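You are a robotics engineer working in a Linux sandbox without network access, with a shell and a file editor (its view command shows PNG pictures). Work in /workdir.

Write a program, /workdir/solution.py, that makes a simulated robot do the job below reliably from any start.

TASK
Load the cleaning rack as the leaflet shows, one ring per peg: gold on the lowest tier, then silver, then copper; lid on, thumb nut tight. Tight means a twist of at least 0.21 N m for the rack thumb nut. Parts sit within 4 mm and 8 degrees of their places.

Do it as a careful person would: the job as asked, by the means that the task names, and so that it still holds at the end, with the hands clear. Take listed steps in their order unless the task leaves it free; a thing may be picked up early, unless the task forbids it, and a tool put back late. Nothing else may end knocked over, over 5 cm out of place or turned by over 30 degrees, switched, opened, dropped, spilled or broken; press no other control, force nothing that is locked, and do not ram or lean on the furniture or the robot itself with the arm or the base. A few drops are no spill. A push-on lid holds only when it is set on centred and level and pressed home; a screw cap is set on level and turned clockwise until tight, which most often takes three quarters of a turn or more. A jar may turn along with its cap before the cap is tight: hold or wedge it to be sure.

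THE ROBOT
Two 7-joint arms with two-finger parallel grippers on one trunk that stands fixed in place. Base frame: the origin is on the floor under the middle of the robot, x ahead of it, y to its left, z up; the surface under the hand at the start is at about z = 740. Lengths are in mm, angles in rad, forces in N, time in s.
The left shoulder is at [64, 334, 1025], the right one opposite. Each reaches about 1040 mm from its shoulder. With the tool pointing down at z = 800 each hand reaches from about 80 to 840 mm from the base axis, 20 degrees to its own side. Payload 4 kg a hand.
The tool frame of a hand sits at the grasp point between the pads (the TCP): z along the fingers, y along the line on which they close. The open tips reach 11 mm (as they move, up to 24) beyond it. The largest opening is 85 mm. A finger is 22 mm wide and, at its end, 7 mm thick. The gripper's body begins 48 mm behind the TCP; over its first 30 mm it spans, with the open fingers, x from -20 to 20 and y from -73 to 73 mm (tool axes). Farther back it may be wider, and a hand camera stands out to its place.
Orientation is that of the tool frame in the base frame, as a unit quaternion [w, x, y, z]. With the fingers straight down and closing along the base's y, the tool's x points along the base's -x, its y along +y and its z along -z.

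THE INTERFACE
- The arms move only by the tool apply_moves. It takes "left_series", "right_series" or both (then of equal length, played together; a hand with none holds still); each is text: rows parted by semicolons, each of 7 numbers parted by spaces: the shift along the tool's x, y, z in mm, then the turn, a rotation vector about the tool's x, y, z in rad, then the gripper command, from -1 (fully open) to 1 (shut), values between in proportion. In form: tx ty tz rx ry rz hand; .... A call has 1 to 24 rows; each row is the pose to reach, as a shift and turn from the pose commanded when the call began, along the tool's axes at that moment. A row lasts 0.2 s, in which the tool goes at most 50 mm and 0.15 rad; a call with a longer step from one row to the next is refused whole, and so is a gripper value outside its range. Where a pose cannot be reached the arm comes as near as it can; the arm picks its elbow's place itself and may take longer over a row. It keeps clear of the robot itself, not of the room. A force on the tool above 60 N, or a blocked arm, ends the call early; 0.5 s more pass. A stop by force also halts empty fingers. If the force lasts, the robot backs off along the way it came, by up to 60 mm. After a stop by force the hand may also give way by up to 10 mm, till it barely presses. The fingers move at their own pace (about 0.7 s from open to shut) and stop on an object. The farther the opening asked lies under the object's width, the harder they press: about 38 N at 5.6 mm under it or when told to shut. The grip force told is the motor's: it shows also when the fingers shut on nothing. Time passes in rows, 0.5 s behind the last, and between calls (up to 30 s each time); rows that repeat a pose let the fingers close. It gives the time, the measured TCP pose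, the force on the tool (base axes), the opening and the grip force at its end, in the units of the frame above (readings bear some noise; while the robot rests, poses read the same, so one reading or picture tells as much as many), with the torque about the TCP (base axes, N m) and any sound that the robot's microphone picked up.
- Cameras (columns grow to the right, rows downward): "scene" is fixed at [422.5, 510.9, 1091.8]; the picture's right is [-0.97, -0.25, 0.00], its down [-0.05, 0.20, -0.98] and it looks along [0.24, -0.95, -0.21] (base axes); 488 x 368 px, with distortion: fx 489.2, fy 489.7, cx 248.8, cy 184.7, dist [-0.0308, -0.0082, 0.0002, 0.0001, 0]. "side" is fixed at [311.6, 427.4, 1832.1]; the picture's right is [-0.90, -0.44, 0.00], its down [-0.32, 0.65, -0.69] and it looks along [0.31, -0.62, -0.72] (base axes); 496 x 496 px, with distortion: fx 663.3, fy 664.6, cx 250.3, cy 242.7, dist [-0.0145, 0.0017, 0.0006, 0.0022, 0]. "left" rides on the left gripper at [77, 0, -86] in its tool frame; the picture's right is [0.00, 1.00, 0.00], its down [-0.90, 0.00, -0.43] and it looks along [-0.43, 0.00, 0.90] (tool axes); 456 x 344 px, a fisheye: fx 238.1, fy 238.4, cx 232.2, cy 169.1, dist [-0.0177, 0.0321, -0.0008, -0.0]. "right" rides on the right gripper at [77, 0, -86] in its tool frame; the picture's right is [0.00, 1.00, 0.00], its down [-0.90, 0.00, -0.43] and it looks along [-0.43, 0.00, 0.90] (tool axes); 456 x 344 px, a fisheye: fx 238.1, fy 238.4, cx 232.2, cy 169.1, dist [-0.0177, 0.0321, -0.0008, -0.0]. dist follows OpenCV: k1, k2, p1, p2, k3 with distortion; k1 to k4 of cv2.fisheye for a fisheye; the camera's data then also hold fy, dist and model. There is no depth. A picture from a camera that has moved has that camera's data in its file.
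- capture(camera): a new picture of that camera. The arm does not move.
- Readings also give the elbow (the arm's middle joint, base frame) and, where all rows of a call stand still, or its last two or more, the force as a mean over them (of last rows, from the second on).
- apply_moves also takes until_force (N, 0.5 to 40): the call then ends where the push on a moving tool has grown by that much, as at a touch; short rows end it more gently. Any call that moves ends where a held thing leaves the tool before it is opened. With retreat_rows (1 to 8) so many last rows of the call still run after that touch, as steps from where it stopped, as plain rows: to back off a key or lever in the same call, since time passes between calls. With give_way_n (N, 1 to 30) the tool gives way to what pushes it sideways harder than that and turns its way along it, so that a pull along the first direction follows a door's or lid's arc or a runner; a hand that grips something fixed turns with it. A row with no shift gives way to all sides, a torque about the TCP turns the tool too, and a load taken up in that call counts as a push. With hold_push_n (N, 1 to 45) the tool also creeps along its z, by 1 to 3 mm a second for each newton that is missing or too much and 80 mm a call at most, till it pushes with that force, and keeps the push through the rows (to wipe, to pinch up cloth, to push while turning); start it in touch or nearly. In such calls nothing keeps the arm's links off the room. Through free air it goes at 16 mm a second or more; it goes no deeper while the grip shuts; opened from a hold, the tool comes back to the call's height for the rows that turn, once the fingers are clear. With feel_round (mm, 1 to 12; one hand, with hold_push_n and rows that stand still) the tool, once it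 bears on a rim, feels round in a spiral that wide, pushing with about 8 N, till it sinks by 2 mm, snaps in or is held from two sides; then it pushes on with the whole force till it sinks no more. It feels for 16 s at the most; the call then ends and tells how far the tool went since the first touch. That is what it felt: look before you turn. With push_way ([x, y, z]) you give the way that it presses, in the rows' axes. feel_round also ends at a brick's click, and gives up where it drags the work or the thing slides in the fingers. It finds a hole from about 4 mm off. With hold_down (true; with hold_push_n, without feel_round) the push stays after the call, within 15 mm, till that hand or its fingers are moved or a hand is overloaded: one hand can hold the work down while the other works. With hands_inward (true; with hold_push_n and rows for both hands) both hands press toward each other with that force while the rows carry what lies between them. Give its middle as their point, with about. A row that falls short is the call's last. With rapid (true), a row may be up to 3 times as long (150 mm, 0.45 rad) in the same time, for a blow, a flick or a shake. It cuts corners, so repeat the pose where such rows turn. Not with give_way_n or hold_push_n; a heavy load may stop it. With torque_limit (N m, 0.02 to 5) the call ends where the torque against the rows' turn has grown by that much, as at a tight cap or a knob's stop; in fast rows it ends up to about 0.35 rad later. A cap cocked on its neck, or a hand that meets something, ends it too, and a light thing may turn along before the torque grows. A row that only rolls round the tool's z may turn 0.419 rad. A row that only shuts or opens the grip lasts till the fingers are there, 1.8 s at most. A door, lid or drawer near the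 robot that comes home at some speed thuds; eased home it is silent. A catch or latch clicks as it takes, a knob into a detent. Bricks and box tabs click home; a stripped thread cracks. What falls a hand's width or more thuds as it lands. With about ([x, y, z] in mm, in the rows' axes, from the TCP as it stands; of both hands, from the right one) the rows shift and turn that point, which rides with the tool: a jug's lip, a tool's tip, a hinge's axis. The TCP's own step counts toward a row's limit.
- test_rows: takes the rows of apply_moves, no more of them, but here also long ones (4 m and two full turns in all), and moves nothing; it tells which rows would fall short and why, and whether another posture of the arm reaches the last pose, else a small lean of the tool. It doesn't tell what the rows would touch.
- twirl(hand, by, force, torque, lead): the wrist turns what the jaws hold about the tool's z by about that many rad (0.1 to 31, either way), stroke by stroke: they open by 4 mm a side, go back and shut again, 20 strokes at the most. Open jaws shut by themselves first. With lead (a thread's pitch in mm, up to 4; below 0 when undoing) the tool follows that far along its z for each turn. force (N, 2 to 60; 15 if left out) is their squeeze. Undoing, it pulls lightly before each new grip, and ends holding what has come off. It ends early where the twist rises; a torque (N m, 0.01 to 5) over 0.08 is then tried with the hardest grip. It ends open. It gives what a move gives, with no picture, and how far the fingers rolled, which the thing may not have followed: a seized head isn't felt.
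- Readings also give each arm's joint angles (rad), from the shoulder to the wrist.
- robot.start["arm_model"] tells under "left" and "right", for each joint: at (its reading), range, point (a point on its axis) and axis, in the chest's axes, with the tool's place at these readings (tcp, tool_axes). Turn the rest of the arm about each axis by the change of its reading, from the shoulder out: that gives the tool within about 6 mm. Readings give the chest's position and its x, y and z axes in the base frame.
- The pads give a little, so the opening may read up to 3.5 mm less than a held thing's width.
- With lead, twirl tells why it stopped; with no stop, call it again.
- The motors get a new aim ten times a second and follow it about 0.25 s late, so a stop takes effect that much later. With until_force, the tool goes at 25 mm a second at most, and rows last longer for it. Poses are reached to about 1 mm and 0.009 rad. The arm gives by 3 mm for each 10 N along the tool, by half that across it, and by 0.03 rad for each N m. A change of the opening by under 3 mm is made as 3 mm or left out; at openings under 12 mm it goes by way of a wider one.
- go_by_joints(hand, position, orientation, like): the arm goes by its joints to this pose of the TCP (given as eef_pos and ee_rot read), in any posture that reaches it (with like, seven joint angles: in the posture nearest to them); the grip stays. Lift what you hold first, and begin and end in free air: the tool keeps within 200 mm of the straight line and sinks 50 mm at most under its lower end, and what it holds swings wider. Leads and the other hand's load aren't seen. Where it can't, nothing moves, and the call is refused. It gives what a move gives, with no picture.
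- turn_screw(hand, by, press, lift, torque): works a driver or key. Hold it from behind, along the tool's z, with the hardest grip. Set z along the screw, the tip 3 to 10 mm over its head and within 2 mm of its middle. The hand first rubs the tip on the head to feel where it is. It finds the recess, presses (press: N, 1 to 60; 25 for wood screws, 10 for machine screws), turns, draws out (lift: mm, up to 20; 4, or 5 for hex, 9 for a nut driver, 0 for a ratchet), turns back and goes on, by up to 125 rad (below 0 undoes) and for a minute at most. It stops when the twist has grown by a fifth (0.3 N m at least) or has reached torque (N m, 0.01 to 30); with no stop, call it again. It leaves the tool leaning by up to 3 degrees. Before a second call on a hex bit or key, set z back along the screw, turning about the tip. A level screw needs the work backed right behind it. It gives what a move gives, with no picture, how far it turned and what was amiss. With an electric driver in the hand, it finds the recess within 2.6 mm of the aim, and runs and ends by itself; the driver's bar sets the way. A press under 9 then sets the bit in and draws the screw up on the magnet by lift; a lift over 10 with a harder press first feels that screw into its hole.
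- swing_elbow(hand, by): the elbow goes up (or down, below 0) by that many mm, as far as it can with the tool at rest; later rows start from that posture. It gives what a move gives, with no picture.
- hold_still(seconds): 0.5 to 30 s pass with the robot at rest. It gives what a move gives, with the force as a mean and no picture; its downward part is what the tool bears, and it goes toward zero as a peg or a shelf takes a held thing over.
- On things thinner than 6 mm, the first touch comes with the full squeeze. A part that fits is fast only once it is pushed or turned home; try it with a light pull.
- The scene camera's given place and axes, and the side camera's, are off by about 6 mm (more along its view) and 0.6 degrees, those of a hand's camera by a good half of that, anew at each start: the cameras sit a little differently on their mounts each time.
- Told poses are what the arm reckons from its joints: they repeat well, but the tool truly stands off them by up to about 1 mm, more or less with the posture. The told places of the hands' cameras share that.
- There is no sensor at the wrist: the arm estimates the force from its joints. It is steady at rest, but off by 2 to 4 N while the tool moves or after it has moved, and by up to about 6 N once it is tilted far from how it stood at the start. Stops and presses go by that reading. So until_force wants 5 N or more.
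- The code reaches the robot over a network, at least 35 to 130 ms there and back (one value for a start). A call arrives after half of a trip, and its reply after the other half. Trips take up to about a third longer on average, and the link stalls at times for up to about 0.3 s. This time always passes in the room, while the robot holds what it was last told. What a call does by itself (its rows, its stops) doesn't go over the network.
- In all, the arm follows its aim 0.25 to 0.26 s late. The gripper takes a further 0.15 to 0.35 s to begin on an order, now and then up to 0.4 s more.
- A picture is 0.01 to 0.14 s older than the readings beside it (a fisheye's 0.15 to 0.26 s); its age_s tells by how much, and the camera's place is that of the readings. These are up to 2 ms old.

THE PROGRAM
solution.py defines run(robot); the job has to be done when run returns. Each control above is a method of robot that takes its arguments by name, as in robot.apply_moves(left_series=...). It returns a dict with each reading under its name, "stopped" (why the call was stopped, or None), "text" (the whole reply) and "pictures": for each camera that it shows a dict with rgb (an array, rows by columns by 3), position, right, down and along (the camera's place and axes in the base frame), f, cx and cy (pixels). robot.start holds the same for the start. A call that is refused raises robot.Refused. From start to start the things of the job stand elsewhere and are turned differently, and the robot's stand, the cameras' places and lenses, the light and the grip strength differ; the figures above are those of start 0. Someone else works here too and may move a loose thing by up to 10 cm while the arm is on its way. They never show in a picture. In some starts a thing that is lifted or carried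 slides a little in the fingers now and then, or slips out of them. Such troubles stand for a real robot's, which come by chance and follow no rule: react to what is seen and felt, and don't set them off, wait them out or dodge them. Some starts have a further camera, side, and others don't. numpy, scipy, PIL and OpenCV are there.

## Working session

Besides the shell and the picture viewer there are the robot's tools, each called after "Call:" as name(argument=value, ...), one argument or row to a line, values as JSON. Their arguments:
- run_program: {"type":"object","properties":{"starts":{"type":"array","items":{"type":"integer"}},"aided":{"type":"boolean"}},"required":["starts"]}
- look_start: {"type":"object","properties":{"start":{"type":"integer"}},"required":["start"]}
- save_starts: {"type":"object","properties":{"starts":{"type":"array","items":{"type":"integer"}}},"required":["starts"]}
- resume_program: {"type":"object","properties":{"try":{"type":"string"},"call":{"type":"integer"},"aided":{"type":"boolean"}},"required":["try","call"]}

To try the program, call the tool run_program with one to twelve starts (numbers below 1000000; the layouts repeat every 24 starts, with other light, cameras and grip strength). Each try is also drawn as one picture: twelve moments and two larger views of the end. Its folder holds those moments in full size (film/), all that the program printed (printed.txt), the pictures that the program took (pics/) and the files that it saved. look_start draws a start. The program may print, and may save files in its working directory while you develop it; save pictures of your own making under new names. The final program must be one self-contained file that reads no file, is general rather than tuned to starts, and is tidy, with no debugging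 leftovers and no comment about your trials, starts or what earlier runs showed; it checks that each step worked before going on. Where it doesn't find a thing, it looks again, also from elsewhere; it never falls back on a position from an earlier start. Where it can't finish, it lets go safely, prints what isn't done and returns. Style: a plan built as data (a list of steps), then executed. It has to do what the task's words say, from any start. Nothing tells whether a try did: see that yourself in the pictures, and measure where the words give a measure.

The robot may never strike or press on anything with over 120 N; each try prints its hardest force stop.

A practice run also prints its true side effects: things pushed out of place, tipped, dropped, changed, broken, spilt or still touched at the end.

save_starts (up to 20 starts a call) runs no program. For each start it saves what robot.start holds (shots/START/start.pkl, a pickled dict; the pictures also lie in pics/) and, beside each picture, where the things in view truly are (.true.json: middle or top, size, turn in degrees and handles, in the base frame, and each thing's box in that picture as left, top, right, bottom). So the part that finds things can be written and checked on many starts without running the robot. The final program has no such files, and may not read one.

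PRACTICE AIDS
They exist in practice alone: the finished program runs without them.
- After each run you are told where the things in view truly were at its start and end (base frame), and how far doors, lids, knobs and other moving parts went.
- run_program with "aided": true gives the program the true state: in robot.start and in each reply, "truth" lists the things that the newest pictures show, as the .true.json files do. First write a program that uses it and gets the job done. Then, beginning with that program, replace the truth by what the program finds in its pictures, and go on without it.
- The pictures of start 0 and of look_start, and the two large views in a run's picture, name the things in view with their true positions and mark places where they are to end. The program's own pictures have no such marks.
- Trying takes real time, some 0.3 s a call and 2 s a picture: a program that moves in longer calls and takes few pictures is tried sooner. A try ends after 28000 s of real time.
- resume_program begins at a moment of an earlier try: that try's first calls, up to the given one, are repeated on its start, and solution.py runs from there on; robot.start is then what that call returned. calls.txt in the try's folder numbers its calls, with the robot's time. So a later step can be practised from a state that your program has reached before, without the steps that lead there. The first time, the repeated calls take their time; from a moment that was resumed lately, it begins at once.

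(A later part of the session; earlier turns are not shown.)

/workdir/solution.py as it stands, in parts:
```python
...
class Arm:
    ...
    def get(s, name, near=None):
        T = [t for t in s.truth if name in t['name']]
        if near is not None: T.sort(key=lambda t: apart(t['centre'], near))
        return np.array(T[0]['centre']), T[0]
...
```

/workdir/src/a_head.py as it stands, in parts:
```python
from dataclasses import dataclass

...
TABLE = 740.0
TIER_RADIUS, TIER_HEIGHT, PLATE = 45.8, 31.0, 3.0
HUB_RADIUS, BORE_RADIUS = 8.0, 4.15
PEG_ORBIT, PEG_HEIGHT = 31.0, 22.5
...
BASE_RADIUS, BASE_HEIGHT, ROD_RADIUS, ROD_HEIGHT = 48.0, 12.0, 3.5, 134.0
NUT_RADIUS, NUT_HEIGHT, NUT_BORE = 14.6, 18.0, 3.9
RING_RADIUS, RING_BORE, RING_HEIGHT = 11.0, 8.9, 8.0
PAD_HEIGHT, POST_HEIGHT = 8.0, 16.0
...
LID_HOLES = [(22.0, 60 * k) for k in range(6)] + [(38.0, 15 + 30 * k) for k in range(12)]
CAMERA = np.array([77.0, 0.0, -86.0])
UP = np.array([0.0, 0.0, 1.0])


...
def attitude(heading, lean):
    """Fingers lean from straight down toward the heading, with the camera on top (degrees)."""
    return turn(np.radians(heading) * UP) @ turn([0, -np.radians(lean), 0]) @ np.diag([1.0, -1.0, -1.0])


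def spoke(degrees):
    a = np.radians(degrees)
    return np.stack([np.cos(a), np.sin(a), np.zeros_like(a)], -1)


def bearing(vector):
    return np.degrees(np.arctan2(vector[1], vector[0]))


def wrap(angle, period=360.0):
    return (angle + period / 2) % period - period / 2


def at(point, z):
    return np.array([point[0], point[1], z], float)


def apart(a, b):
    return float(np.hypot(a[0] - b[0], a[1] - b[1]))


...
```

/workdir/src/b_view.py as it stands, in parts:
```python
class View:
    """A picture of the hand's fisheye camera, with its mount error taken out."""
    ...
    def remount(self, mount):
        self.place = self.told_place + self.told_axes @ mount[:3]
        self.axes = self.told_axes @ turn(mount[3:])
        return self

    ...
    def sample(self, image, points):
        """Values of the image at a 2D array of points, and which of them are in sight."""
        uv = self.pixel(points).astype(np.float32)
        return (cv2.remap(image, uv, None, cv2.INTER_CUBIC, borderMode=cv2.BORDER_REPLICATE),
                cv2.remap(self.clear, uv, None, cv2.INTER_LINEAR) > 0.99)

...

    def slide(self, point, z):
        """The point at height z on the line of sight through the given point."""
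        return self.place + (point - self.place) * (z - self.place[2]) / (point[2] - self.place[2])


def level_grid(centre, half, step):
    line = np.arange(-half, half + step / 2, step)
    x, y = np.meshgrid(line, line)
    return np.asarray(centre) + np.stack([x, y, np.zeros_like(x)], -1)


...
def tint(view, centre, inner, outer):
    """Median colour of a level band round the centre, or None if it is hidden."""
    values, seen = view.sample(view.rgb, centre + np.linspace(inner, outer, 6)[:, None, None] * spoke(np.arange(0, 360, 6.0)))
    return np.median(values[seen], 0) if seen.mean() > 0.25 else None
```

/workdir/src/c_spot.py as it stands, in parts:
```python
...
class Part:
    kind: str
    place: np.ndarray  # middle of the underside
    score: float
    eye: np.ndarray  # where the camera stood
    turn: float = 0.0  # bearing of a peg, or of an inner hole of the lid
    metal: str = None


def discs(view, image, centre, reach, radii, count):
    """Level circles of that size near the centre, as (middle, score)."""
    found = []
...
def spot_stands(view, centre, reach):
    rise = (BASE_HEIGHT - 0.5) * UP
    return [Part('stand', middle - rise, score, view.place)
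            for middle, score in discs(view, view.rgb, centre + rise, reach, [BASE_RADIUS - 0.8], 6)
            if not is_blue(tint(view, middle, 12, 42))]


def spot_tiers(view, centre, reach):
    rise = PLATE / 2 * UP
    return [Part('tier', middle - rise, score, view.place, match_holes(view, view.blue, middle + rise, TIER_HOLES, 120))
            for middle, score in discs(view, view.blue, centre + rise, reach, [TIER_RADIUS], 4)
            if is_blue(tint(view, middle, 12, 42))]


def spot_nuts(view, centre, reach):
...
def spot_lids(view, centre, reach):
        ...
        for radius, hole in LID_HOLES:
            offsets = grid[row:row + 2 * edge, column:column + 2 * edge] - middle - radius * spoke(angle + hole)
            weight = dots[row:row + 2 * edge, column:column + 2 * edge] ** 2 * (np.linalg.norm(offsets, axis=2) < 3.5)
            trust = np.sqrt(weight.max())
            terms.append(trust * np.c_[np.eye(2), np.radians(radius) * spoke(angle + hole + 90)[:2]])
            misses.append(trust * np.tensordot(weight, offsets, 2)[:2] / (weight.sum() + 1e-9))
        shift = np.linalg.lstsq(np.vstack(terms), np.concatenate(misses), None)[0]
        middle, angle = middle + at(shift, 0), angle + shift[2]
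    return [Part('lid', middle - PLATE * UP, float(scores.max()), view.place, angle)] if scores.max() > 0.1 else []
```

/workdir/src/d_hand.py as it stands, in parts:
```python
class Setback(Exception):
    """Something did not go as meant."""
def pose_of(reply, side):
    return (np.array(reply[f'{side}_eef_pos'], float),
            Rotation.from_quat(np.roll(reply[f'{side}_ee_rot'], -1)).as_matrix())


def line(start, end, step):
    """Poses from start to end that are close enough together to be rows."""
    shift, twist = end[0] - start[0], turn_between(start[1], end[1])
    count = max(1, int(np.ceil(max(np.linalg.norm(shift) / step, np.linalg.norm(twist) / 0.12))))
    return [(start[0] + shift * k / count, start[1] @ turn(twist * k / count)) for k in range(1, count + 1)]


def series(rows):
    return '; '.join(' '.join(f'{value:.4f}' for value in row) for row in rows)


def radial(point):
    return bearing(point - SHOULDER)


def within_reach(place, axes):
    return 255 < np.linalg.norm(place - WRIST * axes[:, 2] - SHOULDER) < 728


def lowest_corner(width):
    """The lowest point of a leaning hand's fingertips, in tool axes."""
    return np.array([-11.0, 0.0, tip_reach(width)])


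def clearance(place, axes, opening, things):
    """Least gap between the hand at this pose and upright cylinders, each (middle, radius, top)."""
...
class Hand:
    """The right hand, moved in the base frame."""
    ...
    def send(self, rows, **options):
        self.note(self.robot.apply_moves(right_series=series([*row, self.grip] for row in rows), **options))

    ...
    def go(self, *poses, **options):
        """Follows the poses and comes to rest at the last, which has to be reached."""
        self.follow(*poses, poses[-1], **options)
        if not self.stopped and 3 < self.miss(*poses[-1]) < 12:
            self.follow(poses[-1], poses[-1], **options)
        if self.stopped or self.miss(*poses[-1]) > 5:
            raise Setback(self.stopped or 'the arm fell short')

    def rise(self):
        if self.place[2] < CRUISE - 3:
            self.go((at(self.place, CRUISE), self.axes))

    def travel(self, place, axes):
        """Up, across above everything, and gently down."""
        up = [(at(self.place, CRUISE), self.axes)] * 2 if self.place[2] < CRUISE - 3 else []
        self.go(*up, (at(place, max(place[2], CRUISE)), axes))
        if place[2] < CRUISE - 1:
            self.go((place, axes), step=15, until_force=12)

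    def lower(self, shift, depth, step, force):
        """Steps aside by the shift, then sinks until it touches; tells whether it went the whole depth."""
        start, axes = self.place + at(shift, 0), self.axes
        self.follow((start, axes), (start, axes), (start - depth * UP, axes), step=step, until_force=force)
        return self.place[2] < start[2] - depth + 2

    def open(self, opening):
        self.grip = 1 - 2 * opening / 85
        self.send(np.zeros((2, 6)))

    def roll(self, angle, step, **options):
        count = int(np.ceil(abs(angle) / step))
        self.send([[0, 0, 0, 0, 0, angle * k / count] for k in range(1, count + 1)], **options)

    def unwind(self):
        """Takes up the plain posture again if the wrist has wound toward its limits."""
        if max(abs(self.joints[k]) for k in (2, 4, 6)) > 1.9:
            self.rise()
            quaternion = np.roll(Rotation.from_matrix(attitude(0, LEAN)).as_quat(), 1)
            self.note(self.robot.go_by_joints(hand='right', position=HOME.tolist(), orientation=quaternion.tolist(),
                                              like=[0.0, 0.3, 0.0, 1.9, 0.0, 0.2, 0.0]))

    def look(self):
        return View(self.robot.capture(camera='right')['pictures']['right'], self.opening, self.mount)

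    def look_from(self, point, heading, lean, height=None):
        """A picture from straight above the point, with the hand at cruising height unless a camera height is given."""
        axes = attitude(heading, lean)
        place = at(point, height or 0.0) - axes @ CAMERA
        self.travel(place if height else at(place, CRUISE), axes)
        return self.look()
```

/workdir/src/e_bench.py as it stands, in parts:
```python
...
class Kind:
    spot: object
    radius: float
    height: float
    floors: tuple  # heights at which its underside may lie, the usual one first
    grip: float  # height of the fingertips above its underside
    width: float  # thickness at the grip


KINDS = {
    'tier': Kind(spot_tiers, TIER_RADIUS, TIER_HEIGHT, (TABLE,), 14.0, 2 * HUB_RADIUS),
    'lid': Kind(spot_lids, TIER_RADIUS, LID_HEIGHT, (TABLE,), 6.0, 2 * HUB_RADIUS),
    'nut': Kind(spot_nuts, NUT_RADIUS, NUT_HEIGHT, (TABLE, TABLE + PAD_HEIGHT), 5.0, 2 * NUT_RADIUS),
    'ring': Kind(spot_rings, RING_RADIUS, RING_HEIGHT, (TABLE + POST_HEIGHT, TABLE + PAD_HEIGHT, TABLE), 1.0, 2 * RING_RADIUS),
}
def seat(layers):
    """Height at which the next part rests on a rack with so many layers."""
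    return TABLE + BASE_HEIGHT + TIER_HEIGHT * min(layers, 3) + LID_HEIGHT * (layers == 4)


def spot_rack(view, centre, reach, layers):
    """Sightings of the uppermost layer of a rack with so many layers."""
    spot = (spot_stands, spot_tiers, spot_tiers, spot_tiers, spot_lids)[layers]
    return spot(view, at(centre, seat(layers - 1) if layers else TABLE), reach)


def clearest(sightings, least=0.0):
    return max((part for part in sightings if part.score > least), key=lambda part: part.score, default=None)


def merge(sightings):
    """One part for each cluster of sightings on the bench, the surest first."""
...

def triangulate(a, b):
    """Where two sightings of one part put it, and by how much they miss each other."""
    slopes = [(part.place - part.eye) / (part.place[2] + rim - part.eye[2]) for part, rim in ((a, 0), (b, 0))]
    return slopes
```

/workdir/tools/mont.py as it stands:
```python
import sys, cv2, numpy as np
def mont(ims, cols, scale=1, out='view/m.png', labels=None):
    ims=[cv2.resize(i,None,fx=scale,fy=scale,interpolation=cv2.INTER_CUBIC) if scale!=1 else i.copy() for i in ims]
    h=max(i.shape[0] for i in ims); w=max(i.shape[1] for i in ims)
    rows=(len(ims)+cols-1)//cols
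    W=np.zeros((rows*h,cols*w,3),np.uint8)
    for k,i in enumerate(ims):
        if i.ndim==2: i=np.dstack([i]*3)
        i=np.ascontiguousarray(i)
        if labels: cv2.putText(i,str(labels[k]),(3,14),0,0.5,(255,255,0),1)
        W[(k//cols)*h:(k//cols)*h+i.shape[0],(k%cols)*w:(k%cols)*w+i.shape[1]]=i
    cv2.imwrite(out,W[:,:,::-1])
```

```bash
cd /workdir && python3 - <<'EOF'
s=open('src/a_head.py').read()
s=s.replace("from dataclasses import dataclass","from dataclasses import dataclass, replace")
s=s.replace('''CAMERA = np.array([77.0, 0.0, -86.0])
UP = np.array([0.0, 0.0, 1.0])
''','''ROD_TOP = TABLE + ROD_HEIGHT
THREAD_LENGTH, PITCH = 7.4, 1.25
TIGHT = 0.21

UP = np.array([0.0, 0.0, 1.0])
CAMERA = np.array([77.0, 0.0, -86.0])
SHOULDER, WRIST = np.array([62.0, -334.0, 1025.0]), 310.0
HOME, LEFT_HOME = np.array([580.0, -350.0, 1000.0]), np.array([370.0, 280.0, 1030.0])
BENCH = np.array([[495.0, -760.0], [900.0, -20.0]])
CRUISE = ROD_TOP + 71
LEAN = 40.0  # the hand then stays clear of the rod, and its camera looks straight down between the fingers
''')
open('src/a_head.py','w').write(s)
s=open('src/b_view.py').read()
a=s.index('    def slide('); b=s.index('def level_grid')
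s=s[:a]+'''    def slant(self, point):
        """The line of sight through the point, per unit of height."""
        return (point - self.place) / (point[2] - self.place[2])


'''+s[b:]
open('src/b_view.py','w').write(s)
s=open('src/c_spot.py').read()
s=s.replace("    eye: np.ndarray  # where the camera stood","    slant: np.ndarray  # line of sight")
s=s.replace("score, view.place","score, view.slant(middle)").replace("float(scores.max()), view.place","float(scores.max()), view.slant(middle)")
s=s.replace('''    metal: str = None
''','''    metal: str = None

    def at_height(self, z):
        return self.place + self.slant * (z - self.place[2])
''')
open('src/c_spot.py','w').write(s)
s=open('src/e_bench.py').read()
a=s.index('def triangulate')
s=s[:a]+'''def triangulate(a, b):
    """Height at which two sightings of one part agree best, and by how much they miss each other there."""
    gap, spread = a.at_height(b.place[2]) - b.place, b.slant - a.slant
    z = b.place[2] + gap @ spread / (spread @ spread)
    return z, apart(a.at_height(z), b.at_height(z))
'''
s=s.replace("    spot: object\n","    spot: object\n    count: int\n")
s=s.replace("Kind(spot_tiers,","Kind(spot_tiers, 3,").replace("Kind(spot_lids,","Kind(spot_lids, 1,").replace("Kind(spot_nuts,","Kind(spot_nuts, 1,").replace("Kind(spot_rings,","Kind(spot_rings, 9,")
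open('src/e_bench.py','w').write(s)
EOF
cat > src/f_job.py <<'EOF'


class Job:
    def __init__(self, robot):
        self.robot, self.hand = robot, Hand(robot)
        self.loose, self.posts, self.surveys = [], [], 0
        self.rack, self.rod, self.layers, self.free_pegs, self.nut_on = None, None, 0, [], False
        self.load = None  # the part in the hand, with its place in tool axes and its turn from the heading
        self.turns, self.tightness = 0.0, 0.0

    # Looking

    def remaining(self, name):
        tiers = min(self.layers, 3)
        used = {'tier': tiers, 'lid': self.layers - tiers, 'nut': self.nut_on, 'ring': 3 * tiers - len(self.free_pegs)}
        return KINDS[name].count - used[name] - (self.load is not None and self.load.kind == name)

    def survey(self):
        """Finds the rack and the loose parts, from other viewpoints each time."""
        shift, swing = 35 * spoke(137.0 * self.surveys), 20 * np.sin(2.0 * self.surveys)
        self.surveys += 1
        racks, seen = [], {name: [] for name in KINDS if self.remaining(name) > 0}
        for x, y in ((540, -560), (700, -560), (700, -380), (700, -200), (540, -200), (540, -380)):
            eye = np.array([x, y, 0]) + shift
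            view = self.hand.look_from(eye, radial(eye) + swing, 25)
            ahead = eye + 70 * spoke(radial(eye) + swing)
            racks += spot_rack(view, ahead, 210, self.layers)
            for name in seen:
                seen[name] += KINDS[name].spot(view, at(ahead, KINDS[name].floors[0]), 210)
        lids = merge(seen.get('lid', []))[:1]
        racks = [rack for rack in merge(racks) if all(apart(rack.place, lid.place) > 40 for lid in lids)]
        if not racks:
            raise Setback('the rack is not in sight')
        self.rack = racks[0]
        heights = np.linspace(TABLE, seat(self.layers), 5)
        self.loose = [part for name in seen for part in merge(
            part for part in seen[name]
            if min(apart(part.at_height(z), self.rack.place) for z in heights) > BASE_RADIUS)[:self.remaining(name)]]
        if self.layers == 0:
            self.posts = [part.place for part in self.loose if part.kind == 'ring']

    def calibrate(self):
        """Finds how the camera sits on the hand from several views of one tier."""
        tier = max((part for part in self.loose if part.kind == 'tier'), default=None,
                   key=lambda part: min(apart(part.place, self.rack.place), 250) - abs(apart(part.place, SHOULDER) - 620) / 4)
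        if tier is None:
            raise Setback('no tier is in sight')
        sightings = []
        for swing, lean, height in ((0, 25, 310), (0, LEAN, 185), (55, 30, 190), (0, 15, 200), (-55, 30, 190)):
            view = self.hand.look_from(tier.place, radial(tier.place) + swing, lean, TABLE + height)
            rim = self.sight(view, tier, 20).place + PLATE / 2 * UP
            sightings.append((view, view.pixel(rim), view.grain(rim)))

        def misses(x):
            return np.concatenate([(view.remount(x[:6]).pixel(at(x[6:], rim[2])) - pixel) * grain / 0.25
                                   for view, pixel, grain in sightings] + [x[:6] / [3, 3, 5, 0.006, 0.006, 0.006]])

        fit = least_squares(misses, np.r_[np.zeros(6), rim[:2]], x_scale=[1, 1, 1, 0.01, 0.01, 0.01, 1, 1])
        if np.abs(fit.fun[:-6]).max() > 3:
            raise Setback('the views of the tier disagree')
        self.hand.mount = fit.x[:6]

    def sight(self, view, part, reach):
        kind = KINDS[part.kind]
        found = clearest([seen for z in kind.floors for seen in kind.spot(view, at(part.place, z), reach)], 0.25)
        if found is None:
            raise Setback(f'the {part.kind} is not where it was')
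        return found

    def inspect(self, heading=None):
        """Looks straight down on the rack and notes where it stands and what it holds."""
        self.hand.unwind()
        for _ in range(3):
            near = self.rack.place
            view = self.hand.look_from(near, radial(near) if heading is None else heading, 12)
            tops = ((layers, clearest(spot_rack(view, near, 20, layers), least))
                    for layers, least in ((4, 0.35), (3, 0.5), (2, 0.5), (1, 0.5), (0, 0.25)))
            layers, top = next(((layers, top) for layers, top in tops if top), (None, None))
            if top is None:
                raise Setback('the rack is not where it was')
            self.rack, self.layers = top, layers
            if apart(near, top.place) < 5:
                break
        tips = [middle for middle, score in discs(view, view.rgb, at(top.place, ROD_TOP - 1), 2, [ROD_RADIUS], 1)
                if score > 0.3 and apart(middle, top.place) < 1.3]
        nut = clearest([nut for z in (0, THREAD_LENGTH) for nut in spot_nuts(view, at(top.place, seat(4) + z), 4)], 0.35)
        self.nut_on = layers == 4 and nut is not None
        self.rod = nut.place if self.nut_on else tips[0] if tips else top.place
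        self.free_pegs = []
        if top.kind == 'tier':
            plate = tint(view, top.place + PLATE * UP, 12, 42)
            for peg in top.turn + np.array([0, 120, 240]):
                band = tint(view, top.place + PEG_ORBIT * spoke(peg) + (PLATE + RING_HEIGHT) * UP, 9.3, 10.7)
                if band is None or band[2] / band[0] > 0.78 * plate[2] / plate[0]:
                    self.free_pegs.append(peg)

    # Planning

    def things(self, but=None, rack=None):
        """What stands on the bench, as upright cylinders (middle, radius, top)."""
        rack = self.rack.place if rack is None else rack
        others = [(part.place, KINDS[part.kind].radius, part.place[2] + KINDS[part.kind].height) for part in self.loose]
        others += [(post, HUB_RADIUS, TABLE + POST_HEIGHT) for post in self.posts]
        return [(rack, BASE_RADIUS, seat(self.layers)), (rack, ROD_RADIUS, ROD_TOP)] + [
            thing for thing in others if but is None or 12 < apart(thing[0], but.place) < 120]

    def best_heading(self, part, cost=lambda heading: 0.0, rack=None):
        """Heading from which the hand gets at the part most freely, or None."""
        kind, things, rated = KINDS[part.kind], self.things(part, rack), []
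        for swing in range(-75, 76, 5):
            heading = radial(part.place) + swing
            axes = attitude(heading, LEAN)
            place = part.place + kind.grip * UP - axes @ lowest_corner(kind.width)
            if within_reach(place, axes) and within_reach(at(place, CRUISE), axes):
                gap = clearance(place, axes, kind.width + 14, things)
                if gap > 3:
                    rated.append((min(gap, 18) - (swing / 30) ** 2 - cost(heading), heading))
        return max(rated)[1] if rated else None

    def free_spots(self, near, radius, things):
        """Places on the mat with that much room round them, the nearest first."""
        spots = level_grid(at(near, TABLE), 240, 5).reshape(-1, 3)
        free = (spots[:, :2] > [570, -560]).all(1) & (spots[:, :2] < [820, -160]).all(1)
        for middle, size, _ in things + [(post, 38, 0) for post in self.posts]:
            free &= np.linalg.norm((spots - middle)[:, :2], axis=1) > radius + size
        return sorted(spots[free], key=lambda spot: apart(spot, near))

    def heading_for(self, turn_in_hand, name):
        """Heading over the rack that lines a tier's pegs, or the lid's holes, up with the pegs below."""
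        ahead = radial(self.rack.place)
        aim = self.rack.turn if self.layers else ahead
        return ahead + {'tier': wrap(aim - turn_in_hand - ahead, 120), 'lid': wrap(aim - turn_in_hand - ahead, 60)}.get(name, 0)

    def nearest_peg(self):
        """Heading that faces the rod across the handiest free peg, counted from straight ahead."""
        return min((wrap(peg + 180 - radial(self.rack.place)) for peg in self.free_pegs), key=abs)

    # Handling

    def pinch(self, point, heading, width):
        """Takes hold with the fingertips at the point."""
        hand, axes = self.hand, attitude(heading, LEAN)
        place = point - axes @ lowest_corner(width)
        hand.open(width + 14)
        if hand.miss(at(place, hand.place[2]), axes) > 15:
            hand.travel(place + 20 * UP, axes)
        if not hand.lower(place - hand.place, hand.place[2] - place[2], 5, 10):
            raise Setback('the fingers met something')
        hand.open(0)
        if abs(hand.opening - width) > 3:
            raise Setback('the grip missed')

    def let_go(self, spread=14):
        self.hand.open(min(self.hand.opening + spread, 85))
        self.load = None
        self.hand.rise()

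    def pinpoint(self, part, heading):
        """Looks at a loose part from two places and leaves the open hand just above it."""
        hand, kind, axes = self.hand, KINDS[part.kind], attitude(heading, LEAN)
        hand.grip = 1 - 2 * (kind.width + 14) / 85
        ahead = radial(part.place)
        first = self.sight(hand.look_from(part.place - 70 * spoke(ahead), ahead, 25), part, 20)
        hand.travel(at(first.place, kind.floors[0] + kind.grip + 32) - axes @ lowest_corner(kind.width), axes)
        second = self.sight(hand.look(), first, 10)
        z, miss = triangulate(first, second)
        if miss > 2.5 or z < TABLE - 8:
            raise Setback(f'the views of the {part.kind} disagree')
        z = next((floor for floor in kind.floors if -2.5 < z - floor < 4.5), max(z, TABLE))
        part.place, part.turn, part.metal = second.at_height(z), second.turn, second.metal

    def fetch(self, name, metal=None):
        """Picks up a loose part, unless the hand holds one already."""
        if self.load is not None:
            return
        hand, kind, ahead = self.hand, KINDS[name], radial(self.rack.place)
        for part in sorted((part for part in self.loose if part.kind == name), key=lambda part: (
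                part.metal != metal, apart(part.place, self.rack.place) if name == 'tier' else -part.score)):
            heading = self.best_heading(part, lambda h: ((self.heading_for(part.turn - h, name) - ahead) / 30) ** 2)
            if heading is not None:
                self.pinpoint(part, heading)
                if part.metal == metal:
                    self.pinch(part.place + kind.grip * UP, heading, kind.width)
                    self.loose.remove(part)
                    self.load = replace(part, place=hand.axes.T @ (part.place - hand.place), turn=part.turn - heading)
                    return hand.rise()
        raise Setback(f'no {metal or "loose"} {name} can be taken')

    def carry(self, point, heading):
        """Brings the middle of the load's underside to the point, looks, and notes how the load really sits."""
        hand, axes = self.hand, attitude(heading, LEAN)
        hand.travel(point - axes @ self.load.place, axes)
        view = hand.look()
        seen = clearest(KINDS[self.load.kind].spot(view, hand.place + hand.axes @ self.load.place, 8), 0.2)
        if seen is None:
            self.put_down()
            raise Setback('the part sits badly in the fingers')
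        self.load.place, self.load.turn = hand.axes.T @ (seen.place - hand.place), seen.turn - heading
        return view, seen

    def put_down(self):
        """Sets the load down on a free spot."""
        hand, radius = self.hand, max(KINDS[self.load.kind].radius, 30)
        spots = self.free_spots(self.rack.place - 150 * spoke(radial(self.rack.place)), radius + 12, self.things())
        for spot in spots[::5]:
            heading = self.best_heading(replace(self.load, place=spot))
            if heading is not None:
                axes = attitude(heading, LEAN)
                hand.travel(spot + 35 * UP - axes @ self.load.place, axes)
                hand.lower(np.zeros(3), 38, 4, 7)
                return self.let_go()
        raise Setback('there is no room to put the part down')

    def thread(self, rest):
        """Lowers the load over the rod until it rests at that height, and lets go."""
        hand, name = self.hand, self.load.kind
        self.inspect(self.heading_for(self.load.turn, name))
        for _ in range(3):
            heading = self.heading_for(self.load.turn, name)
            seen = self.carry(at(self.rod, ROD_TOP + 6), heading)[1]
            if abs(wrap(self.heading_for(self.load.turn, name) - heading, 60)) < 2.5:
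                break

        def underside():
            return (hand.place + hand.axes @ self.load.place)[2]

        hand.lower(self.rod - seen.place, 14, 1, 7)
        if underside() > max(ROD_TOP - 6, rest + 2):
            hand.send(np.zeros((2, 6)), hold_push_n=8, feel_round=4, push_way=(hand.axes.T @ -UP).tolist())
        if underside() > rest + 2:
            hand.lower(np.zeros(3), underside() - rest + 4, 5, 8)
        if abs(underside() - rest) > 3:
            raise Setback(f'the {name} does not go down the rod')
        self.let_go(16)

    def recover(self):
        """Frees the hand and takes stock again."""
        hand = self.hand
        if self.load is None or hand.opening < KINDS[self.load.kind].width - 4:
            self.let_go(10)
        hand.rise()
        hand.unwind()
        self.survey()

    # Steps

    def make_ready(self):
        start = pose_of(self.robot.start, 'left')
        rows = [[*start[1].T @ (place - start[0]), 0, 0, 0, -1] for place, _ in line(start, (LEFT_HOME, start[1]), 40)]
        self.robot.apply_moves(left_series=series(rows))
        self.hand.unwind(always=True)

    def stack(self, layers):
        self.fetch('lid' if layers == 4 else 'tier')
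        self.thread(seat(layers - 1))

    def has_layers(self, layers):
        self.inspect()
        return self.layers == layers

    def spin_tier(self):
        """Turns the top tier by a third, which brings the peg behind the rod to the front."""
        hand, way = self.hand, np.sign(self.nearest_peg())
        hub, headings = self.rack.place + 16 * UP, radial(self.rack.place) + way * np.linspace(60, -60, 21)
        self.pinch(hub, headings[0], 2 * HUB_RADIUS)
        grip = hand.axes.T @ (at(hub, hand.place[2]) - hand.place)
        path = [(at(hub, hand.place[2] + 1.5) - attitude(h, LEAN) @ grip, attitude(h, LEAN)) for h in headings]
        hand.go(*path, (path[-1][0] - 1.5 * UP, path[-1][1]))
        self.let_go()
        self.inspect()

    def load_peg(self, metal, _):
        if abs(self.nearest_peg()) > 75:
            if self.load is not None:
                self.put_down()
            self.spin_tier()
        self.fetch('ring', metal)
        self.inspect(radial(self.rack.place) + self.nearest_peg())
        if abs(self.nearest_peg()) > 80:
            raise Setback('no free peg is within reach')
        heading = radial(self.rack.place) + self.nearest_peg()
        above = PLATE + 26
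        view, ring = self.carry(self.rack.place - PEG_ORBIT * spoke(heading) + above * UP, heading)
        tier = clearest(spot_tiers(view, self.rack.place, 6), 0.25)
        if tier is None:
            raise Setback('the rack is not where it was')
        peg = tier.place + PEG_ORBIT * spoke(heading + 180 + wrap(tier.turn - heading - 180, 120))
        self.hand.lower(peg - ring.place, 24.5, 3, 7)
        if (self.hand.place + self.hand.axes @ self.load.place)[2] > tier.place[2] + PEG_HEIGHT - 8:
            raise Setback('the ring does not go down the peg')
        self.let_go(9)

    def has_rings(self, _, count):
        self.inspect()
        return 3 - len(self.free_pegs) >= count

    def make_room(self):
        """Shifts the rack if an upright hand could not reach it, or if it shields the nut."""
        nuts = [part for part in self.loose if part.kind == 'nut']

        def suits(place, reach):
            return apart(place, SHOULDER) < reach and all(self.best_heading(nut, rack=place) is not None for nut in nuts)

        if suits(self.rod, 686):
            return
        hand, heading = self.hand, radial(self.rod)
        spots = self.free_spots(self.rod, BASE_RADIUS + 2, self.things()[2:])
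        spot = next((spot for spot in spots if suits(spot, 682)), None)
        if spot is None:
            raise Setback('there is no room for the rack')
        self.pinch(at(self.rod, seat(4) + 2.5), heading, 2 * ROD_RADIUS)
        lifted = hand.place + 5 * UP
        hand.go((lifted, hand.axes), (lifted + at(spot - self.rod, 0), hand.axes), step=5, until_force=15)
        hand.lower(np.zeros(3), 6, 1, 7)
        self.let_go()
        self.rack.place = at(spot, self.rack.place[2])
        self.inspect()

    def start_nut(self):
        if self.load is None:
            self.make_room()
        self.fetch('nut')
        self.thread(seat(4) + THREAD_LENGTH)
        self.turns = 0.0

    def has_nut(self):
        self.inspect()
        return self.nut_on

    def tighten(self):
        """Screws the nut down in strokes, pressing on it so that the rack does not turn along."""
        hand, height, seated = self.hand, seat(4) + 28, THREAD_LENGTH / PITCH
        hand.open(45)
        hand.travel(at(self.rod, height), attitude(radial(self.rod), 0))
        limit = max(self.turns, seated) + 1.5
        while self.tightness < TIGHT + 0.04 and self.turns < limit:
            hand.roll(hand.joints[6] - 2.3, 0.4, height - hand.place[2])
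            hand.open(0)
            if abs(hand.opening - 2 * NUT_RADIUS) > 3:
                raise Setback('the grip missed the nut')
            hand.send(np.zeros((4, 6)), hold_push_n=8)
            twists = []
            while hand.joints[6] > -2.2 and hand.place[2] > height - 8 and self.tightness < TIGHT + 0.09:
                free_run = min(2 * np.pi * (seated - 0.4 - self.turns), hand.joints[6] + 2.3)
                angle = 0.035 if twists and np.mean(twists[-2:]) > 0.13 else max(free_run, 0.17)
                hand.roll(angle, 0.2, hold_push_n=8)
                if hand.stopped:
                    raise Setback(hand.stopped)
                self.turns += angle / (2 * np.pi)
                twists.append(hand.twist)
                self.tightness = max(self.tightness, sum(twists[-5:]) / 5)
            hand.open(45)
        hand.rise()

    def is_tight(self):
        return self.has_nut() and self.tightness >= TIGHT + 0.04

    def withdraw(self):
        if self.load is not None:
            self.put_down()
        self.let_go()
        self.hand.travel(HOME, attitude(0, 25))
EOF
cat > src/g_plan.py <<'EOF'


@dataclass(frozen=True)
class Step:
    goal: str
    act: object
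    done: object = None
    details: tuple = ()


PLAN = [
    Step('hands ready', Job.make_ready),
    Step('parts found', Job.survey),
    Step('camera calibrated', Job.calibrate),
    Step('parts located', Job.survey),
    *(step for layers, metal in enumerate(('gold', 'silver', 'copper'), 1) for step in (
        Step(f'tier {layers} on the rod', Job.stack, Job.has_layers, (layers,)),
        *(Step(f'{metal} ring {count} on its peg', Job.load_peg, Job.has_rings, (metal, count)) for count in (1, 2, 3)))),
    Step('lid on', Job.stack, Job.has_layers, (4,)),
    Step('thumb nut on the rod', Job.start_nut, Job.has_nut),
    Step('thumb nut tight', Job.tighten, Job.is_tight),
]
ATTEMPTS = 6


def carry_out(job, step):
    for attempt in range(ATTEMPTS):
        try:
            if attempt:
                job.recover()
                if step.done and step.done(job, *step.details):
                    return True
            step.act(job, *step.details)
            if step.done is None or step.done(job, *step.details):
                return True
            raise Setback('the check failed')
        except (Setback, job.robot.Refused) as trouble:
            print(f'{step.goal}: not yet ({trouble})')
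    return False


def run(robot):
    job = Job(robot)
    undone = list(PLAN)
    while undone and carry_out(job, undone[0]):
        undone.pop(0)
    try:
        job.withdraw()
    except (Setback, robot.Refused) as trouble:
        print(f'The hand could not withdraw: {trouble}')
    if undone:
        print('Not done: ' + ', '.join(step.goal for step in undone))
    else:
        print(f'The rack is loaded and the nut took {job.tightness:.2f} N m.')
EOF
python3 - <<'EOF'
s=open('/workdir/src/d_hand.py').read()
s=s.replace('''    def roll(self, angle, step, **options):
        count = int(np.ceil(abs(angle) / step))
        self.send([[0, 0, 0, 0, 0, angle * k / count] for k in range(1, count + 1)], **options)

    def unwind(self):''','''    def roll(self, angle, step, lift=0.0, **options):
        count = int(abs(angle) / step) + 1
        self.send([np.array([0, 0, -lift, 0, 0, angle]) * k / count for k in range(1, count + 1)], **options)

    def unwind(self, always=False):''').replace("        if max(abs(self.joints[k])","        if always or max(abs(self.joints[k])")
open('/workdir/src/d_hand.py','w').write(s)
EOF
cat > src/z_dev.py <<'EOF'


import sys, pickle, functools, traceback, time
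np.set_printoptions(precision=1, suppress=True, linewidth=220)
DEV = dict(truth=[], clock=0.0, calls=0, depth=0, job=None, looks=0)
KEYS = ('stand', 'tier', 'lid', 'nut', 'ring')


def _fmt(x):
    if isinstance(x, Part):
        t = _near(x)
        e = '' if t is None else ' e%s' % (x.place - at(t['centre'], t['foot_top_z'][0]))
        return '%s%s %.2f t%.0f%s' % (x.metal or x.kind, x.place, x.score, x.turn, e)
    if isinstance(x, (float, np.floating)): return '%.2f' % x
    if isinstance(x, (list, tuple)): return '(' + ', '.join(map(_fmt, x)) + ')'
    if isinstance(x, View): return 'v'
    if callable(x): return 'f'
    return str(x)


def _near(p):
    T = [t for t in DEV['truth'] if p.kind in t['name'] and any(k in t['name'] for k in ('rack', 'peg tier', 'plain'))]
    t = min(T, key=lambda t: np.linalg.norm(at(t['centre'], t['foot_top_z'][0]) - p.place), default=None)
    return t if t and apart(t['centre'], p.place) < 25 else None


def log(*a):
    with open('out.txt', 'a') as f:
        print('%5.0f #%d' % (DEV['clock'], DEV['calls']), ' ' * DEV['depth'] + ' '.join(map(_fmt, a)), file=f)


class Proxy:
    def __init__(s, robot):
        s._r = robot; s.start = robot.start; s.Refused = robot.Refused; s.known = {}

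    def __getattr__(s, name):
        def call(**kw):
            try:
                r = getattr(s._r, name)(**kw)
            except s._r.Refused as e:
                log('REFUSED', name, str(e)[:300]); raise
            DEV['calls'] += 1; DEV['clock'] = r.get('clock', DEV['clock'])
            if name == 'capture':
                DEV['truth'] = r.get('truth') or []
                h = DEV['job'].hand; pic = dict(r['pictures']['right']); pic['rgb'] = cv2.imencode('.png', pic['rgb'])[1]
                with open('looks.pkl', 'ab') as f:
                    pickle.dump(dict(tag=DEV.get('tag'), pic=pic, p=h.place, R=h.axes, w=h.opening, truth=DEV['truth'], mount=h.mount, call=DEV['calls']), f)
                DEV['looks'] += 1
            else:
                extra = [l[:200] for l in r['text'].split('\n') if l and not l.startswith(('left', 'right_', 'chest', 'clock', 'right joints', 'truth'))]
                p, R = pose_of(r, 'right')
                with open('moves.txt', 'a') as f:
                    print('%6.1f #%d' % (r['clock'], DEV['calls']), DEV.get('tag'), 'n', kw.get('right_series', '').count(';') + 1, p, 'h %.0f l %.0f' % (wrap(bearing(R[:, 0]) - radial(p)), np.degrees(np.arccos(min(1, -R[2, 2])))),
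                          'q', np.degrees(r['right_joint angles']).round().astype(int), 'f', np.array(r['right_contact_force']), 'mz', r['right_moment'][2], 'w', r['right_gripper_width'], r['right_gripper_force'],
                          {k: v for k, v in kw.items() if 'series' not in k and k not in ('push_way', 'like', 'position', 'orientation')} or '', r['stopped'] or '', extra or '', file=f)
                if (r['stopped'] and 'until_force' not in kw) or [l for l in extra if not l.startswith('stopped')]:
                    log('NOTE', r['stopped'] or '', str(extra)[:300])
            return r
        return call


def _trace(cls, name, after=None, show=True):
    fn = getattr(cls, name)

    @functools.wraps(fn)
    def wrapped(self, *a, **k):
        old = DEV.get('tag'); DEV['tag'] = name if cls is Job and name not in ('sight',) else old
        DEV['depth'] += 1
        try:
            r = fn(self, *a, **k)
        finally:
            DEV['depth'] -= 1; DEV['tag'] = old
        if show: log(name, *(after(self, r, *a) if after else (*a, '->', r)))
        return r
    setattr(cls, name, wrapped)


def _rod(j):
    t = [t for t in DEV['truth'] if 'rack stand' in t['name']]
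    return (j.rod - t[0]['centre'])[:2] if t else ''


def _rackstate(j):
    return [(t['name'].split()[-2 if 'ring' in t['name'] else -1], t['foot_top_z'][0], t['yaw'], t['tilt']) for t in DEV['truth'] if apart(t['centre'], j.rack.place) < 40][-4:]


_trace(Job, 'survey', lambda j, r: ('rack', j.rack, [(p.metal or p.kind, int(p.place[0]), int(p.place[1]), round(float(p.score), 1)) for p in j.loose]))
_trace(Job, 'calibrate', lambda j, r: (j.hand.mount[:3], 1000 * j.hand.mount[3:]))
_trace(Job, 'sight', lambda j, r, *a: (r,))
_trace(Job, 'inspect', lambda j, r, *a: ('L', j.layers, j.rack, 'rod', (j.rod - j.rack.place)[:2], 'e', _rod(j), 'free', len(j.free_pegs), 'nut', j.nut_on))
_trace(Job, 'pinpoint', lambda j, r, p, h: (p, 'swing', wrap(h - radial(p.place))))
_trace(Job, 'carry', lambda j, r, *a: (r[1], 'hold', j.load.place, 'tilt', (_near(r[1]) or {}).get('tilt')))
_trace(Job, 'pinch', lambda j, r, *a: (j.hand.opening,))
_trace(Hand, 'lower', lambda h, r, s, d, *a: (np.array(s)[:2], d, r, 'z', h.place[2]))
for _n in ('put_down', 'recover', 'spin_tier', 'make_room', 'thread'): _trace(Job, _n, lambda j, r, *a: ())
for _n in ('stack', 'load_peg', 'start_nut', 'make_ready', 'withdraw'): _trace(Job, _n, show=False)
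_trace(Job, 'tighten', lambda j, r: ('turns', j.turns, 'tightness', j.tightness))
_tri = triangulate


def triangulate(a, b):
    r = _tri(a, b); log('tri', r); return r


PLAN = [replace(s, act=getattr(Job, s.act.__name__)) for s in PLAN]
_carry_out, _run, _print, _init = carry_out, run, print, Job.__init__


def _newinit(self, robot):
    _init(self, robot); DEV['job'] = self
    if RESUME: RESUME(self)


Job.__init__ = _newinit


def carry_out(job, step):
    log('==', step.goal)
    with open('states.pkl', 'ab') as f:
        pickle.dump((step.goal, DEV['calls'], {k: ([vars(p) for p in v] if k == 'loose' else vars(v) if isinstance(v, Part) else v) for k, v in vars(job).items() if k not in ('robot', 'hand')}, job.hand.mount, job.hand.grip), f)
    return _carry_out(job, step)


def print(*a, **k):
    _print(*a, **k)
    if 'file' not in k: log('PRINT', *a)


def run(robot):
    t = time.process_time()
    try:
        _run(Proxy(robot))
    except Exception:
        log('CRASH', traceback.format_exc()); raise
    log('END looks', DEV['looks'], 'cpu', time.process_time() - t)


RESUME = None
EOF
cat > tools/build.py <<'EOF'
"""build.py [final] | build.py resume RUN 'goal' """
import sys,glob,pickle
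src=''.join(open(f).read() for f in sorted(glob.glob('/workdir/src/[a-y]_*.py')))
mode=sys.argv[1] if len(sys.argv)>1 else 'dev'
if mode!='final': src+=open('/workdir/src/z_dev.py').read()
if mode=='resume':
    f=open(glob.glob(f'/workdir/runs/{sys.argv[2]}*/states.pkl')[0],'rb')
    while True:
        st=pickle.load(f)
        if st[0]==sys.argv[3]: break
    print('call',st[1])
    src+=f'''
def RESUME(job):
    goal, calls, state, job.hand.mount, job.hand.grip = pickle.loads({pickle.dumps(st)!r})
    for k, v in state.items():
        setattr(job, k, [Part(**p) for p in v] if k == 'loose' else Part(**v) if isinstance(v, dict) else v)
    DEV['calls'] = calls
    del PLAN[:[s.goal for s in PLAN].index(goal)]
'''
open('/workdir/solution.py','w').write(src); compile(src,'solution.py','exec'); print(mode,len(src.splitlines()),'lines')
EOF
cat > tools/off.py <<'EOF'
import pickle,sys,glob
sys.path.insert(0,'tools')
from mont import mont
for f in sorted(glob.glob('src/[a-y]_*.py')): exec(open(f).read())
np.set_printoptions(precision=2,suppress=True,linewidth=200)
def load(r):
    d=glob.glob(f'runs/{r}')+glob.glob(f'runs/{r}*')
    try: return pickle.load(open(d[0]+'/log.pkl','rb'))
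    except FileNotFoundError: pass
    L=[]; f=open(d[0]+'/looks.pkl','rb')
    while True:
        try: l=pickle.load(f)
        except EOFError: return L
        l['pic']['rgb']=cv2.imdecode(l['pic']['rgb'],1); L.append(l)
def vw(l): return View(l['pic'],l['w'],l.get('mount',np.zeros(6)))
def plan(v,c,half=55,step=0.4):
    im,_=v.sample(v.rgb,level_grid(c,half,step)); return np.clip(im,0,255).astype(np.uint8)
def tr(l,name): return [t for t in l['truth'] if name in t['name']]
EOF
python3 tools/build.py && python3 -m pyflakes solution.py 2>&1 | head
```

```text
dev 1041 lines
python3.13: No module named pyflakes
```

Call:
run_program(
  starts=[3,0],
  aided=true,
)

```text
start 3: the program ran to its end; ended at 868 s after 435 calls; force stops 0; side effects: none; picture: runs/020_start3/film.png
truly, at the start (base frame, mm): cleaning rack stand middle [714.0, -352.0, 807.0], turned -75.0 degrees; peg tier middle [567.0, -548.0, 756.0], turned 100.0 degrees; plain gold ring middle [640.0, -128.0, 760.0], turned -90.0 degrees; plain gold ring middle [695.0, -232.0, 760.0], turned -90.0 degrees; plain gold ring middle [750.0, -180.0, 760.0], turned -90.0 degrees; peg tier middle [705.0, -495.0, 756.0], turned -65.0 degrees; plain silver ring middle [640.0, -180.0, 760.0], turned -90.0 degrees; plain silver ring middle [695.0, -128.0, 760.0], turned -90.0 degrees; plain silver ring middle [750.0, -232.0, 760.0], turned -90.0 degrees; peg tier middle [820.0, -495.0, 756.0], turned -40.0 degrees; plain copper ring middle [640.0, -232.0, 760.0], turned -90.0 degrees; plain copper ring middle [695.0, -180.0, 760.0], turned -90.0 degrees; plain copper ring middle [750.0, -128.0, 760.0], turned -90.0 degrees; rack lid middle [585.0, -341.0, 749.0], turned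 -96.0 degrees; rack thumb nut middle [575.0, -237.0, 749.0], turned -109.0 degrees; transformer cover middle [565.0, -670.0, 766.0], turned -90.0 degrees
truly, at the end (base frame, mm): cleaning rack stand middle [718.0, -351.0, 807.0], turned -77.0 degrees; peg tier middle [718.0, -351.0, 829.0], turned -151.0 degrees; plain gold ring middle [701.0, -376.0, 759.0], turned -79.0 degrees; plain gold ring middle [704.0, -324.0, 759.0], turned -153.0 degrees; plain gold ring middle [750.0, -354.0, 759.0], turned 39.0 degrees; peg tier middle [718.0, -351.0, 767.0], turned 87.0 degrees; plain silver ring middle [702.0, -377.0, 790.0], turned -79.0 degrees; plain silver ring middle [704.0, -323.0, 790.0], turned 159.0 degrees; plain silver ring middle [750.0, -354.0, 790.0], turned 102.0 degrees; peg tier middle [718.0, -351.0, 798.0], turned 87.0 degrees; plain copper ring middle [703.0, -325.0, 821.0], turned -169.0 degrees; plain copper ring middle [703.0, -377.0, 821.0], turned -58.0 degrees; plain copper ring middle [749.0, -353.0, 821.0], turned 67.0 degrees; rack lid middle [718.0, -351.0, 853.0], turned -92.0 degrees; rack thumb nut middle [718.0, -351.0, 871.0], turned -141.0 degrees; transformer cover middle [565.0, -670.0, 766.0], turned -90.0 degrees
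The rack is loaded and the nut took 0.32 N m.

start 0: the program ran to its end; ended at 1017 s after 550 calls; force stops 0; side effects: none; picture: runs/020_start0/film.png
truly, at the start (base frame, mm): cleaning rack stand middle [784.0, -378.0, 807.0], turned 85.0 degrees; peg tier middle [579.0, -580.0, 756.0], turned -89.0 degrees; plain gold ring middle [640.0, -178.0, 760.0], turned -90.0 degrees; plain gold ring middle [696.0, -282.0, 760.0], turned -88.0 degrees; plain gold ring middle [750.0, -230.0, 760.0], turned -90.0 degrees; peg tier middle [705.0, -545.0, 756.0], turned -65.0 degrees; plain silver ring middle [640.0, -230.0, 760.0], turned -90.0 degrees; plain silver ring middle [695.0, -178.0, 760.0], turned -90.0 degrees; plain silver ring middle [750.0, -282.0, 760.0], turned -90.0 degrees; peg tier middle [820.0, -545.0, 756.0], turned -40.0 degrees; plain copper ring middle [640.0, -282.0, 760.0], turned -90.0 degrees; plain copper ring middle [695.0, -230.0, 760.0], turned -90.0 degrees; plain copper ring middle [750.0, -178.0, 760.0], turned -90.0 degrees; rack lid middle [635.0, -383.0, 749.0], turned 94.0 degrees; rack thumb nut middle [568.0, -275.0, 749.0], turned -124.0 degrees; rouge bar middle [585.0, -65.0, 767.0], turned -96.0 degrees
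truly, at the end (base frame, mm): cleaning rack stand middle [745.0, -384.0, 807.0], turned 79.0 degrees; peg tier middle [745.0, -384.0, 829.0], turned -159.0 degrees; plain gold ring middle [777.0, -390.0, 759.0], turned 34.0 degrees; plain gold ring middle [735.0, -355.0, 759.0], turned -124.0 degrees; plain gold ring middle [725.0, -407.0, 759.0], turned -88.0 degrees; peg tier middle [745.0, -384.0, 798.0], turned -161.0 degrees; plain silver ring middle [735.0, -355.0, 790.0], turned 172.0 degrees; plain silver ring middle [726.0, -407.0, 790.0], turned -127.0 degrees; plain silver ring middle [777.0, -390.0, 790.0], turned 99.0 degrees; peg tier middle [745.0, -384.0, 767.0], turned -161.0 degrees; plain copper ring middle [735.0, -356.0, 821.0], turned 171.0 degrees; plain copper ring middle [725.0, -409.0, 821.0], turned -71.0 degrees; plain copper ring middle [777.0, -390.0, 821.0], turned 53.0 degrees; rack lid middle [745.0, -384.0, 853.0], turned 80.0 degrees; rack thumb nut middle [745.0, -384.0, 871.0], turned -173.0 degrees; rouge bar middle [585.0, -65.0, 767.0], turned -96.0 degrees
silver ring 1 on its peg: not yet (the part sits badly in the fingers)
silver ring 3 on its peg: not yet (the views of the ring disagree)
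copper ring 3 on its peg: not yet (the ring is not where it was)
copper ring 3 on its peg: not yet (the ring is not where it was)
The rack is loaded and the nut took 0.34 N m.
```

```bash
cd /workdir && sed -E 's/ +/ /g; s/\[ /[/g; s/ \]/]/g' runs/020_start0/out.txt | cut -c1-210 | awk '/== silver ring 1/,/== tier 3/'
```

```text
 297 #151 == silver ring 1 on its peg
 299 #153 sight silver[694.1 -178.4 756.] 0.81 t0 e[-0.9 -0.4 0.]
 307 #156 sight silver[695.7 -178.7 756.] 0.96 t0 e[0.7 -0.7 0.]
 307 #156 tri (748.97, 0.65)
 307 #156 pinpoint silver[695.9 -178.5 748.] 1.11 t0 e[0.9 -0.5 -8.] swing 29.88
 311 #158 lower [2.1 -0.3] 39.76 True z 774.20
 312 #159 pinch 22.00
 316 #162 inspect L 2 tier[784.6 -381.2 783.] 0.94 t115 e[-0.4 -1.2 0.] rod [-0.8 -0.6] e [-1.2 -0.8] free 3 nut False
 339 #168 lower [0. 0.] 38 False z 766.60
 344 #171 put_down
 344 #171 PRINT silver ring 1 on its peg: not yet (the part sits badly in the fingers)
 360 #184 survey rack tier[785. -380.6 783.] 1.02 t115 e[0. -0.6 0.] ((tier, 579, -581, 1.40), (lid, 635, -385, 1.00), (nut, 567, -275, 1.00), (silver, 639, -231, 1.00), (copper, 749, -178, 0.90), (silver, 749,
 360 #184 recover
 362 #186 inspect L 2 tier[785.3 -381. 783.] 0.95 t115 e[0.3 -1. 0.] rod [-0.5 -0.9] e [-0.2 -0.8] free 3 nut False
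 364 #188 sight silver[641.3 -230. 756.] 0.81 t0 e[1.3 0. 0.]
 372 #191 sight silver[640.8 -231.1 756.] 0.90 t0 e[0.8 -1.1 0.]
 372 #191 tri (759.04, 0.98)
 372 #191 pinpoint silver[640.8 -231.1 756.] 1.00 t0 e[0.8 -1.1 0.] swing 15.01
 376 #193 lower [-0.4 -2.3] 32.56 True z 782.10
 377 #194 pinch 22.00
 382 #197 inspect L 2 tier[785.2 -380.6 783.] 0.92 t115 e[0.2 -0.6 0.] rod [-0.4 -0.9] e [-0.2 -0.5] free 3 nut False
 390 #200 carry silver[768.9 -406. 812.6] 0.42 t0 e[0.9 0. 0.6] hold [-10.3 0.6 25.6] tilt 0
 393 #201 lower [-1.2 -0.3] 24.50 True z 814.90
 399 #205 inspect L 2 tier[784.6 -380.4 783.] 0.91 t115 e[-0.4 -0.4 0.] rod [-0.4 -0.4] e [-0.8 0.2] free 2 nut False
 399 #205 == silver ring 2 on its peg
 401 #207 sight silver[749.7 -282.6 756.] 0.80 t0 e[-0.3 -0.6 0.]
 409 #210 sight silver[750.4 -283. 756.] 0.94 t0 e[0.4 -1. 0.]
 409 #210 tri (753.31, 0.47)
 409 #210 pinpoint silver[750.4 -283. 753.3] 0.86 t0 e[0.4 -1. -2.7] swing -25.09
 412 #212 lower [0.9 -0.7] 34.45 True z 779.10
 414 #213 pinch 22.00
 418 #216 inspect L 2 tier[784.9 -382.2 783.] 0.81 t115 e[-0.1 -2.2 0.] rod [-0.4 -0.7] e [-0.5 -1.9] free 2 nut False
 425 #219 carry silver[772.7 -355.1 812.6] 0.67 t0 e[-0.3 -1.1 -2.4] hold [-11.1 1.2 25.9] tilt 1
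 428 #220 lower [-1. 2.] 24.50 True z 814.30
 434 #224 inspect L 2 tier[784.5 -382.2 783.] 0.85 t115 e[-0.5 -2.2 0.] rod [-0.5 -0.5] e [-0.9 -1.7] free 1 nut False
 434 #224 == silver ring 3 on its peg
 444 #228 lower [-0.2 1.1] 20.28 True z 824.50
 446 #229 pinch 16.00
 460 #236 inspect L 2 tier[785.9 -382.3 783.] 0.87 t115 e[-1.1 0.7 0.] rod [-0.4 0.3] e [-1.5 -0.] free 1 nut False
 460 #236 spin_tier
 462 #238 sight silver[703.9 -438.6 748.] 0.54 t0 e[-3.1 -0.6 8.]
 470 #241 sight silver[707.3 -439.7 740.] 0.56 t0 e[0.3 -1.7 0.]
 470 #241 tri (730.75, 0.60)
 470 #241 PRINT silver ring 3 on its peg: not yet (the views of the ring disagree)
 487 #255 survey rack tier[786. -382.4 783.] 0.75 t115 e[-1. 0.6 0.] ((tier, 579, -581, 0.90), (lid, 635, -383, 0.90), (nut, 567, -277, 1.00), (copper, 639, -283, 0.80), (silver, 713, -435, 0.80), (copper, 749,
 487 #255 recover
 490 #257 inspect L 2 tier[786.8 -383.6 783.] 0.87 t116 e[-0.2 -0.6 0.] rod [-0.5 -0.2] e [-0.7 -1.8] free 1 nut False
 491 #259 sight silver[707.4 -439.5 740.] 0.44 t0 e[0.4 -1.5 0.]
 499 #262 sight silver[708.2 -439.1 740.] 0.62 t0 e[1.2 -1.1 0.]
 499 #262 tri (736.86, 0.57)
 499 #262 pinpoint silver[708.2 -439.1 740.] 0.76 t0 e[1.2 -1.1 0.] swing 20.38
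 503 #264 lower [-0.2 0.5] 48.26 True z 766.00
 504 #265 pinch 22.00
 508 #268 inspect L 2 tier[786.3 -383.8 783.] 0.87 t115 e[-0.7 -0.8 0.] rod [0.4 -0.1] e [-0.3 -1.9] free 1 nut False
 517 #271 carry silver[768.3 -410.6 813.5] 0.54 t0 e[0.3 -0.6 -0.5] hold [-12.4 0.6 24.7] tilt 0
 520 #272 lower [1.3 2.] 24.50 True z 816.20
 525 #276 inspect L 2 tier[787.3 -383.5 783.] 0.86 t116 e[0.3 -0.5 0.] rod [0.2 -0.2] e [0.4 -1.8] free 0 nut False
 525 #276 == tier 3 on the rod
```

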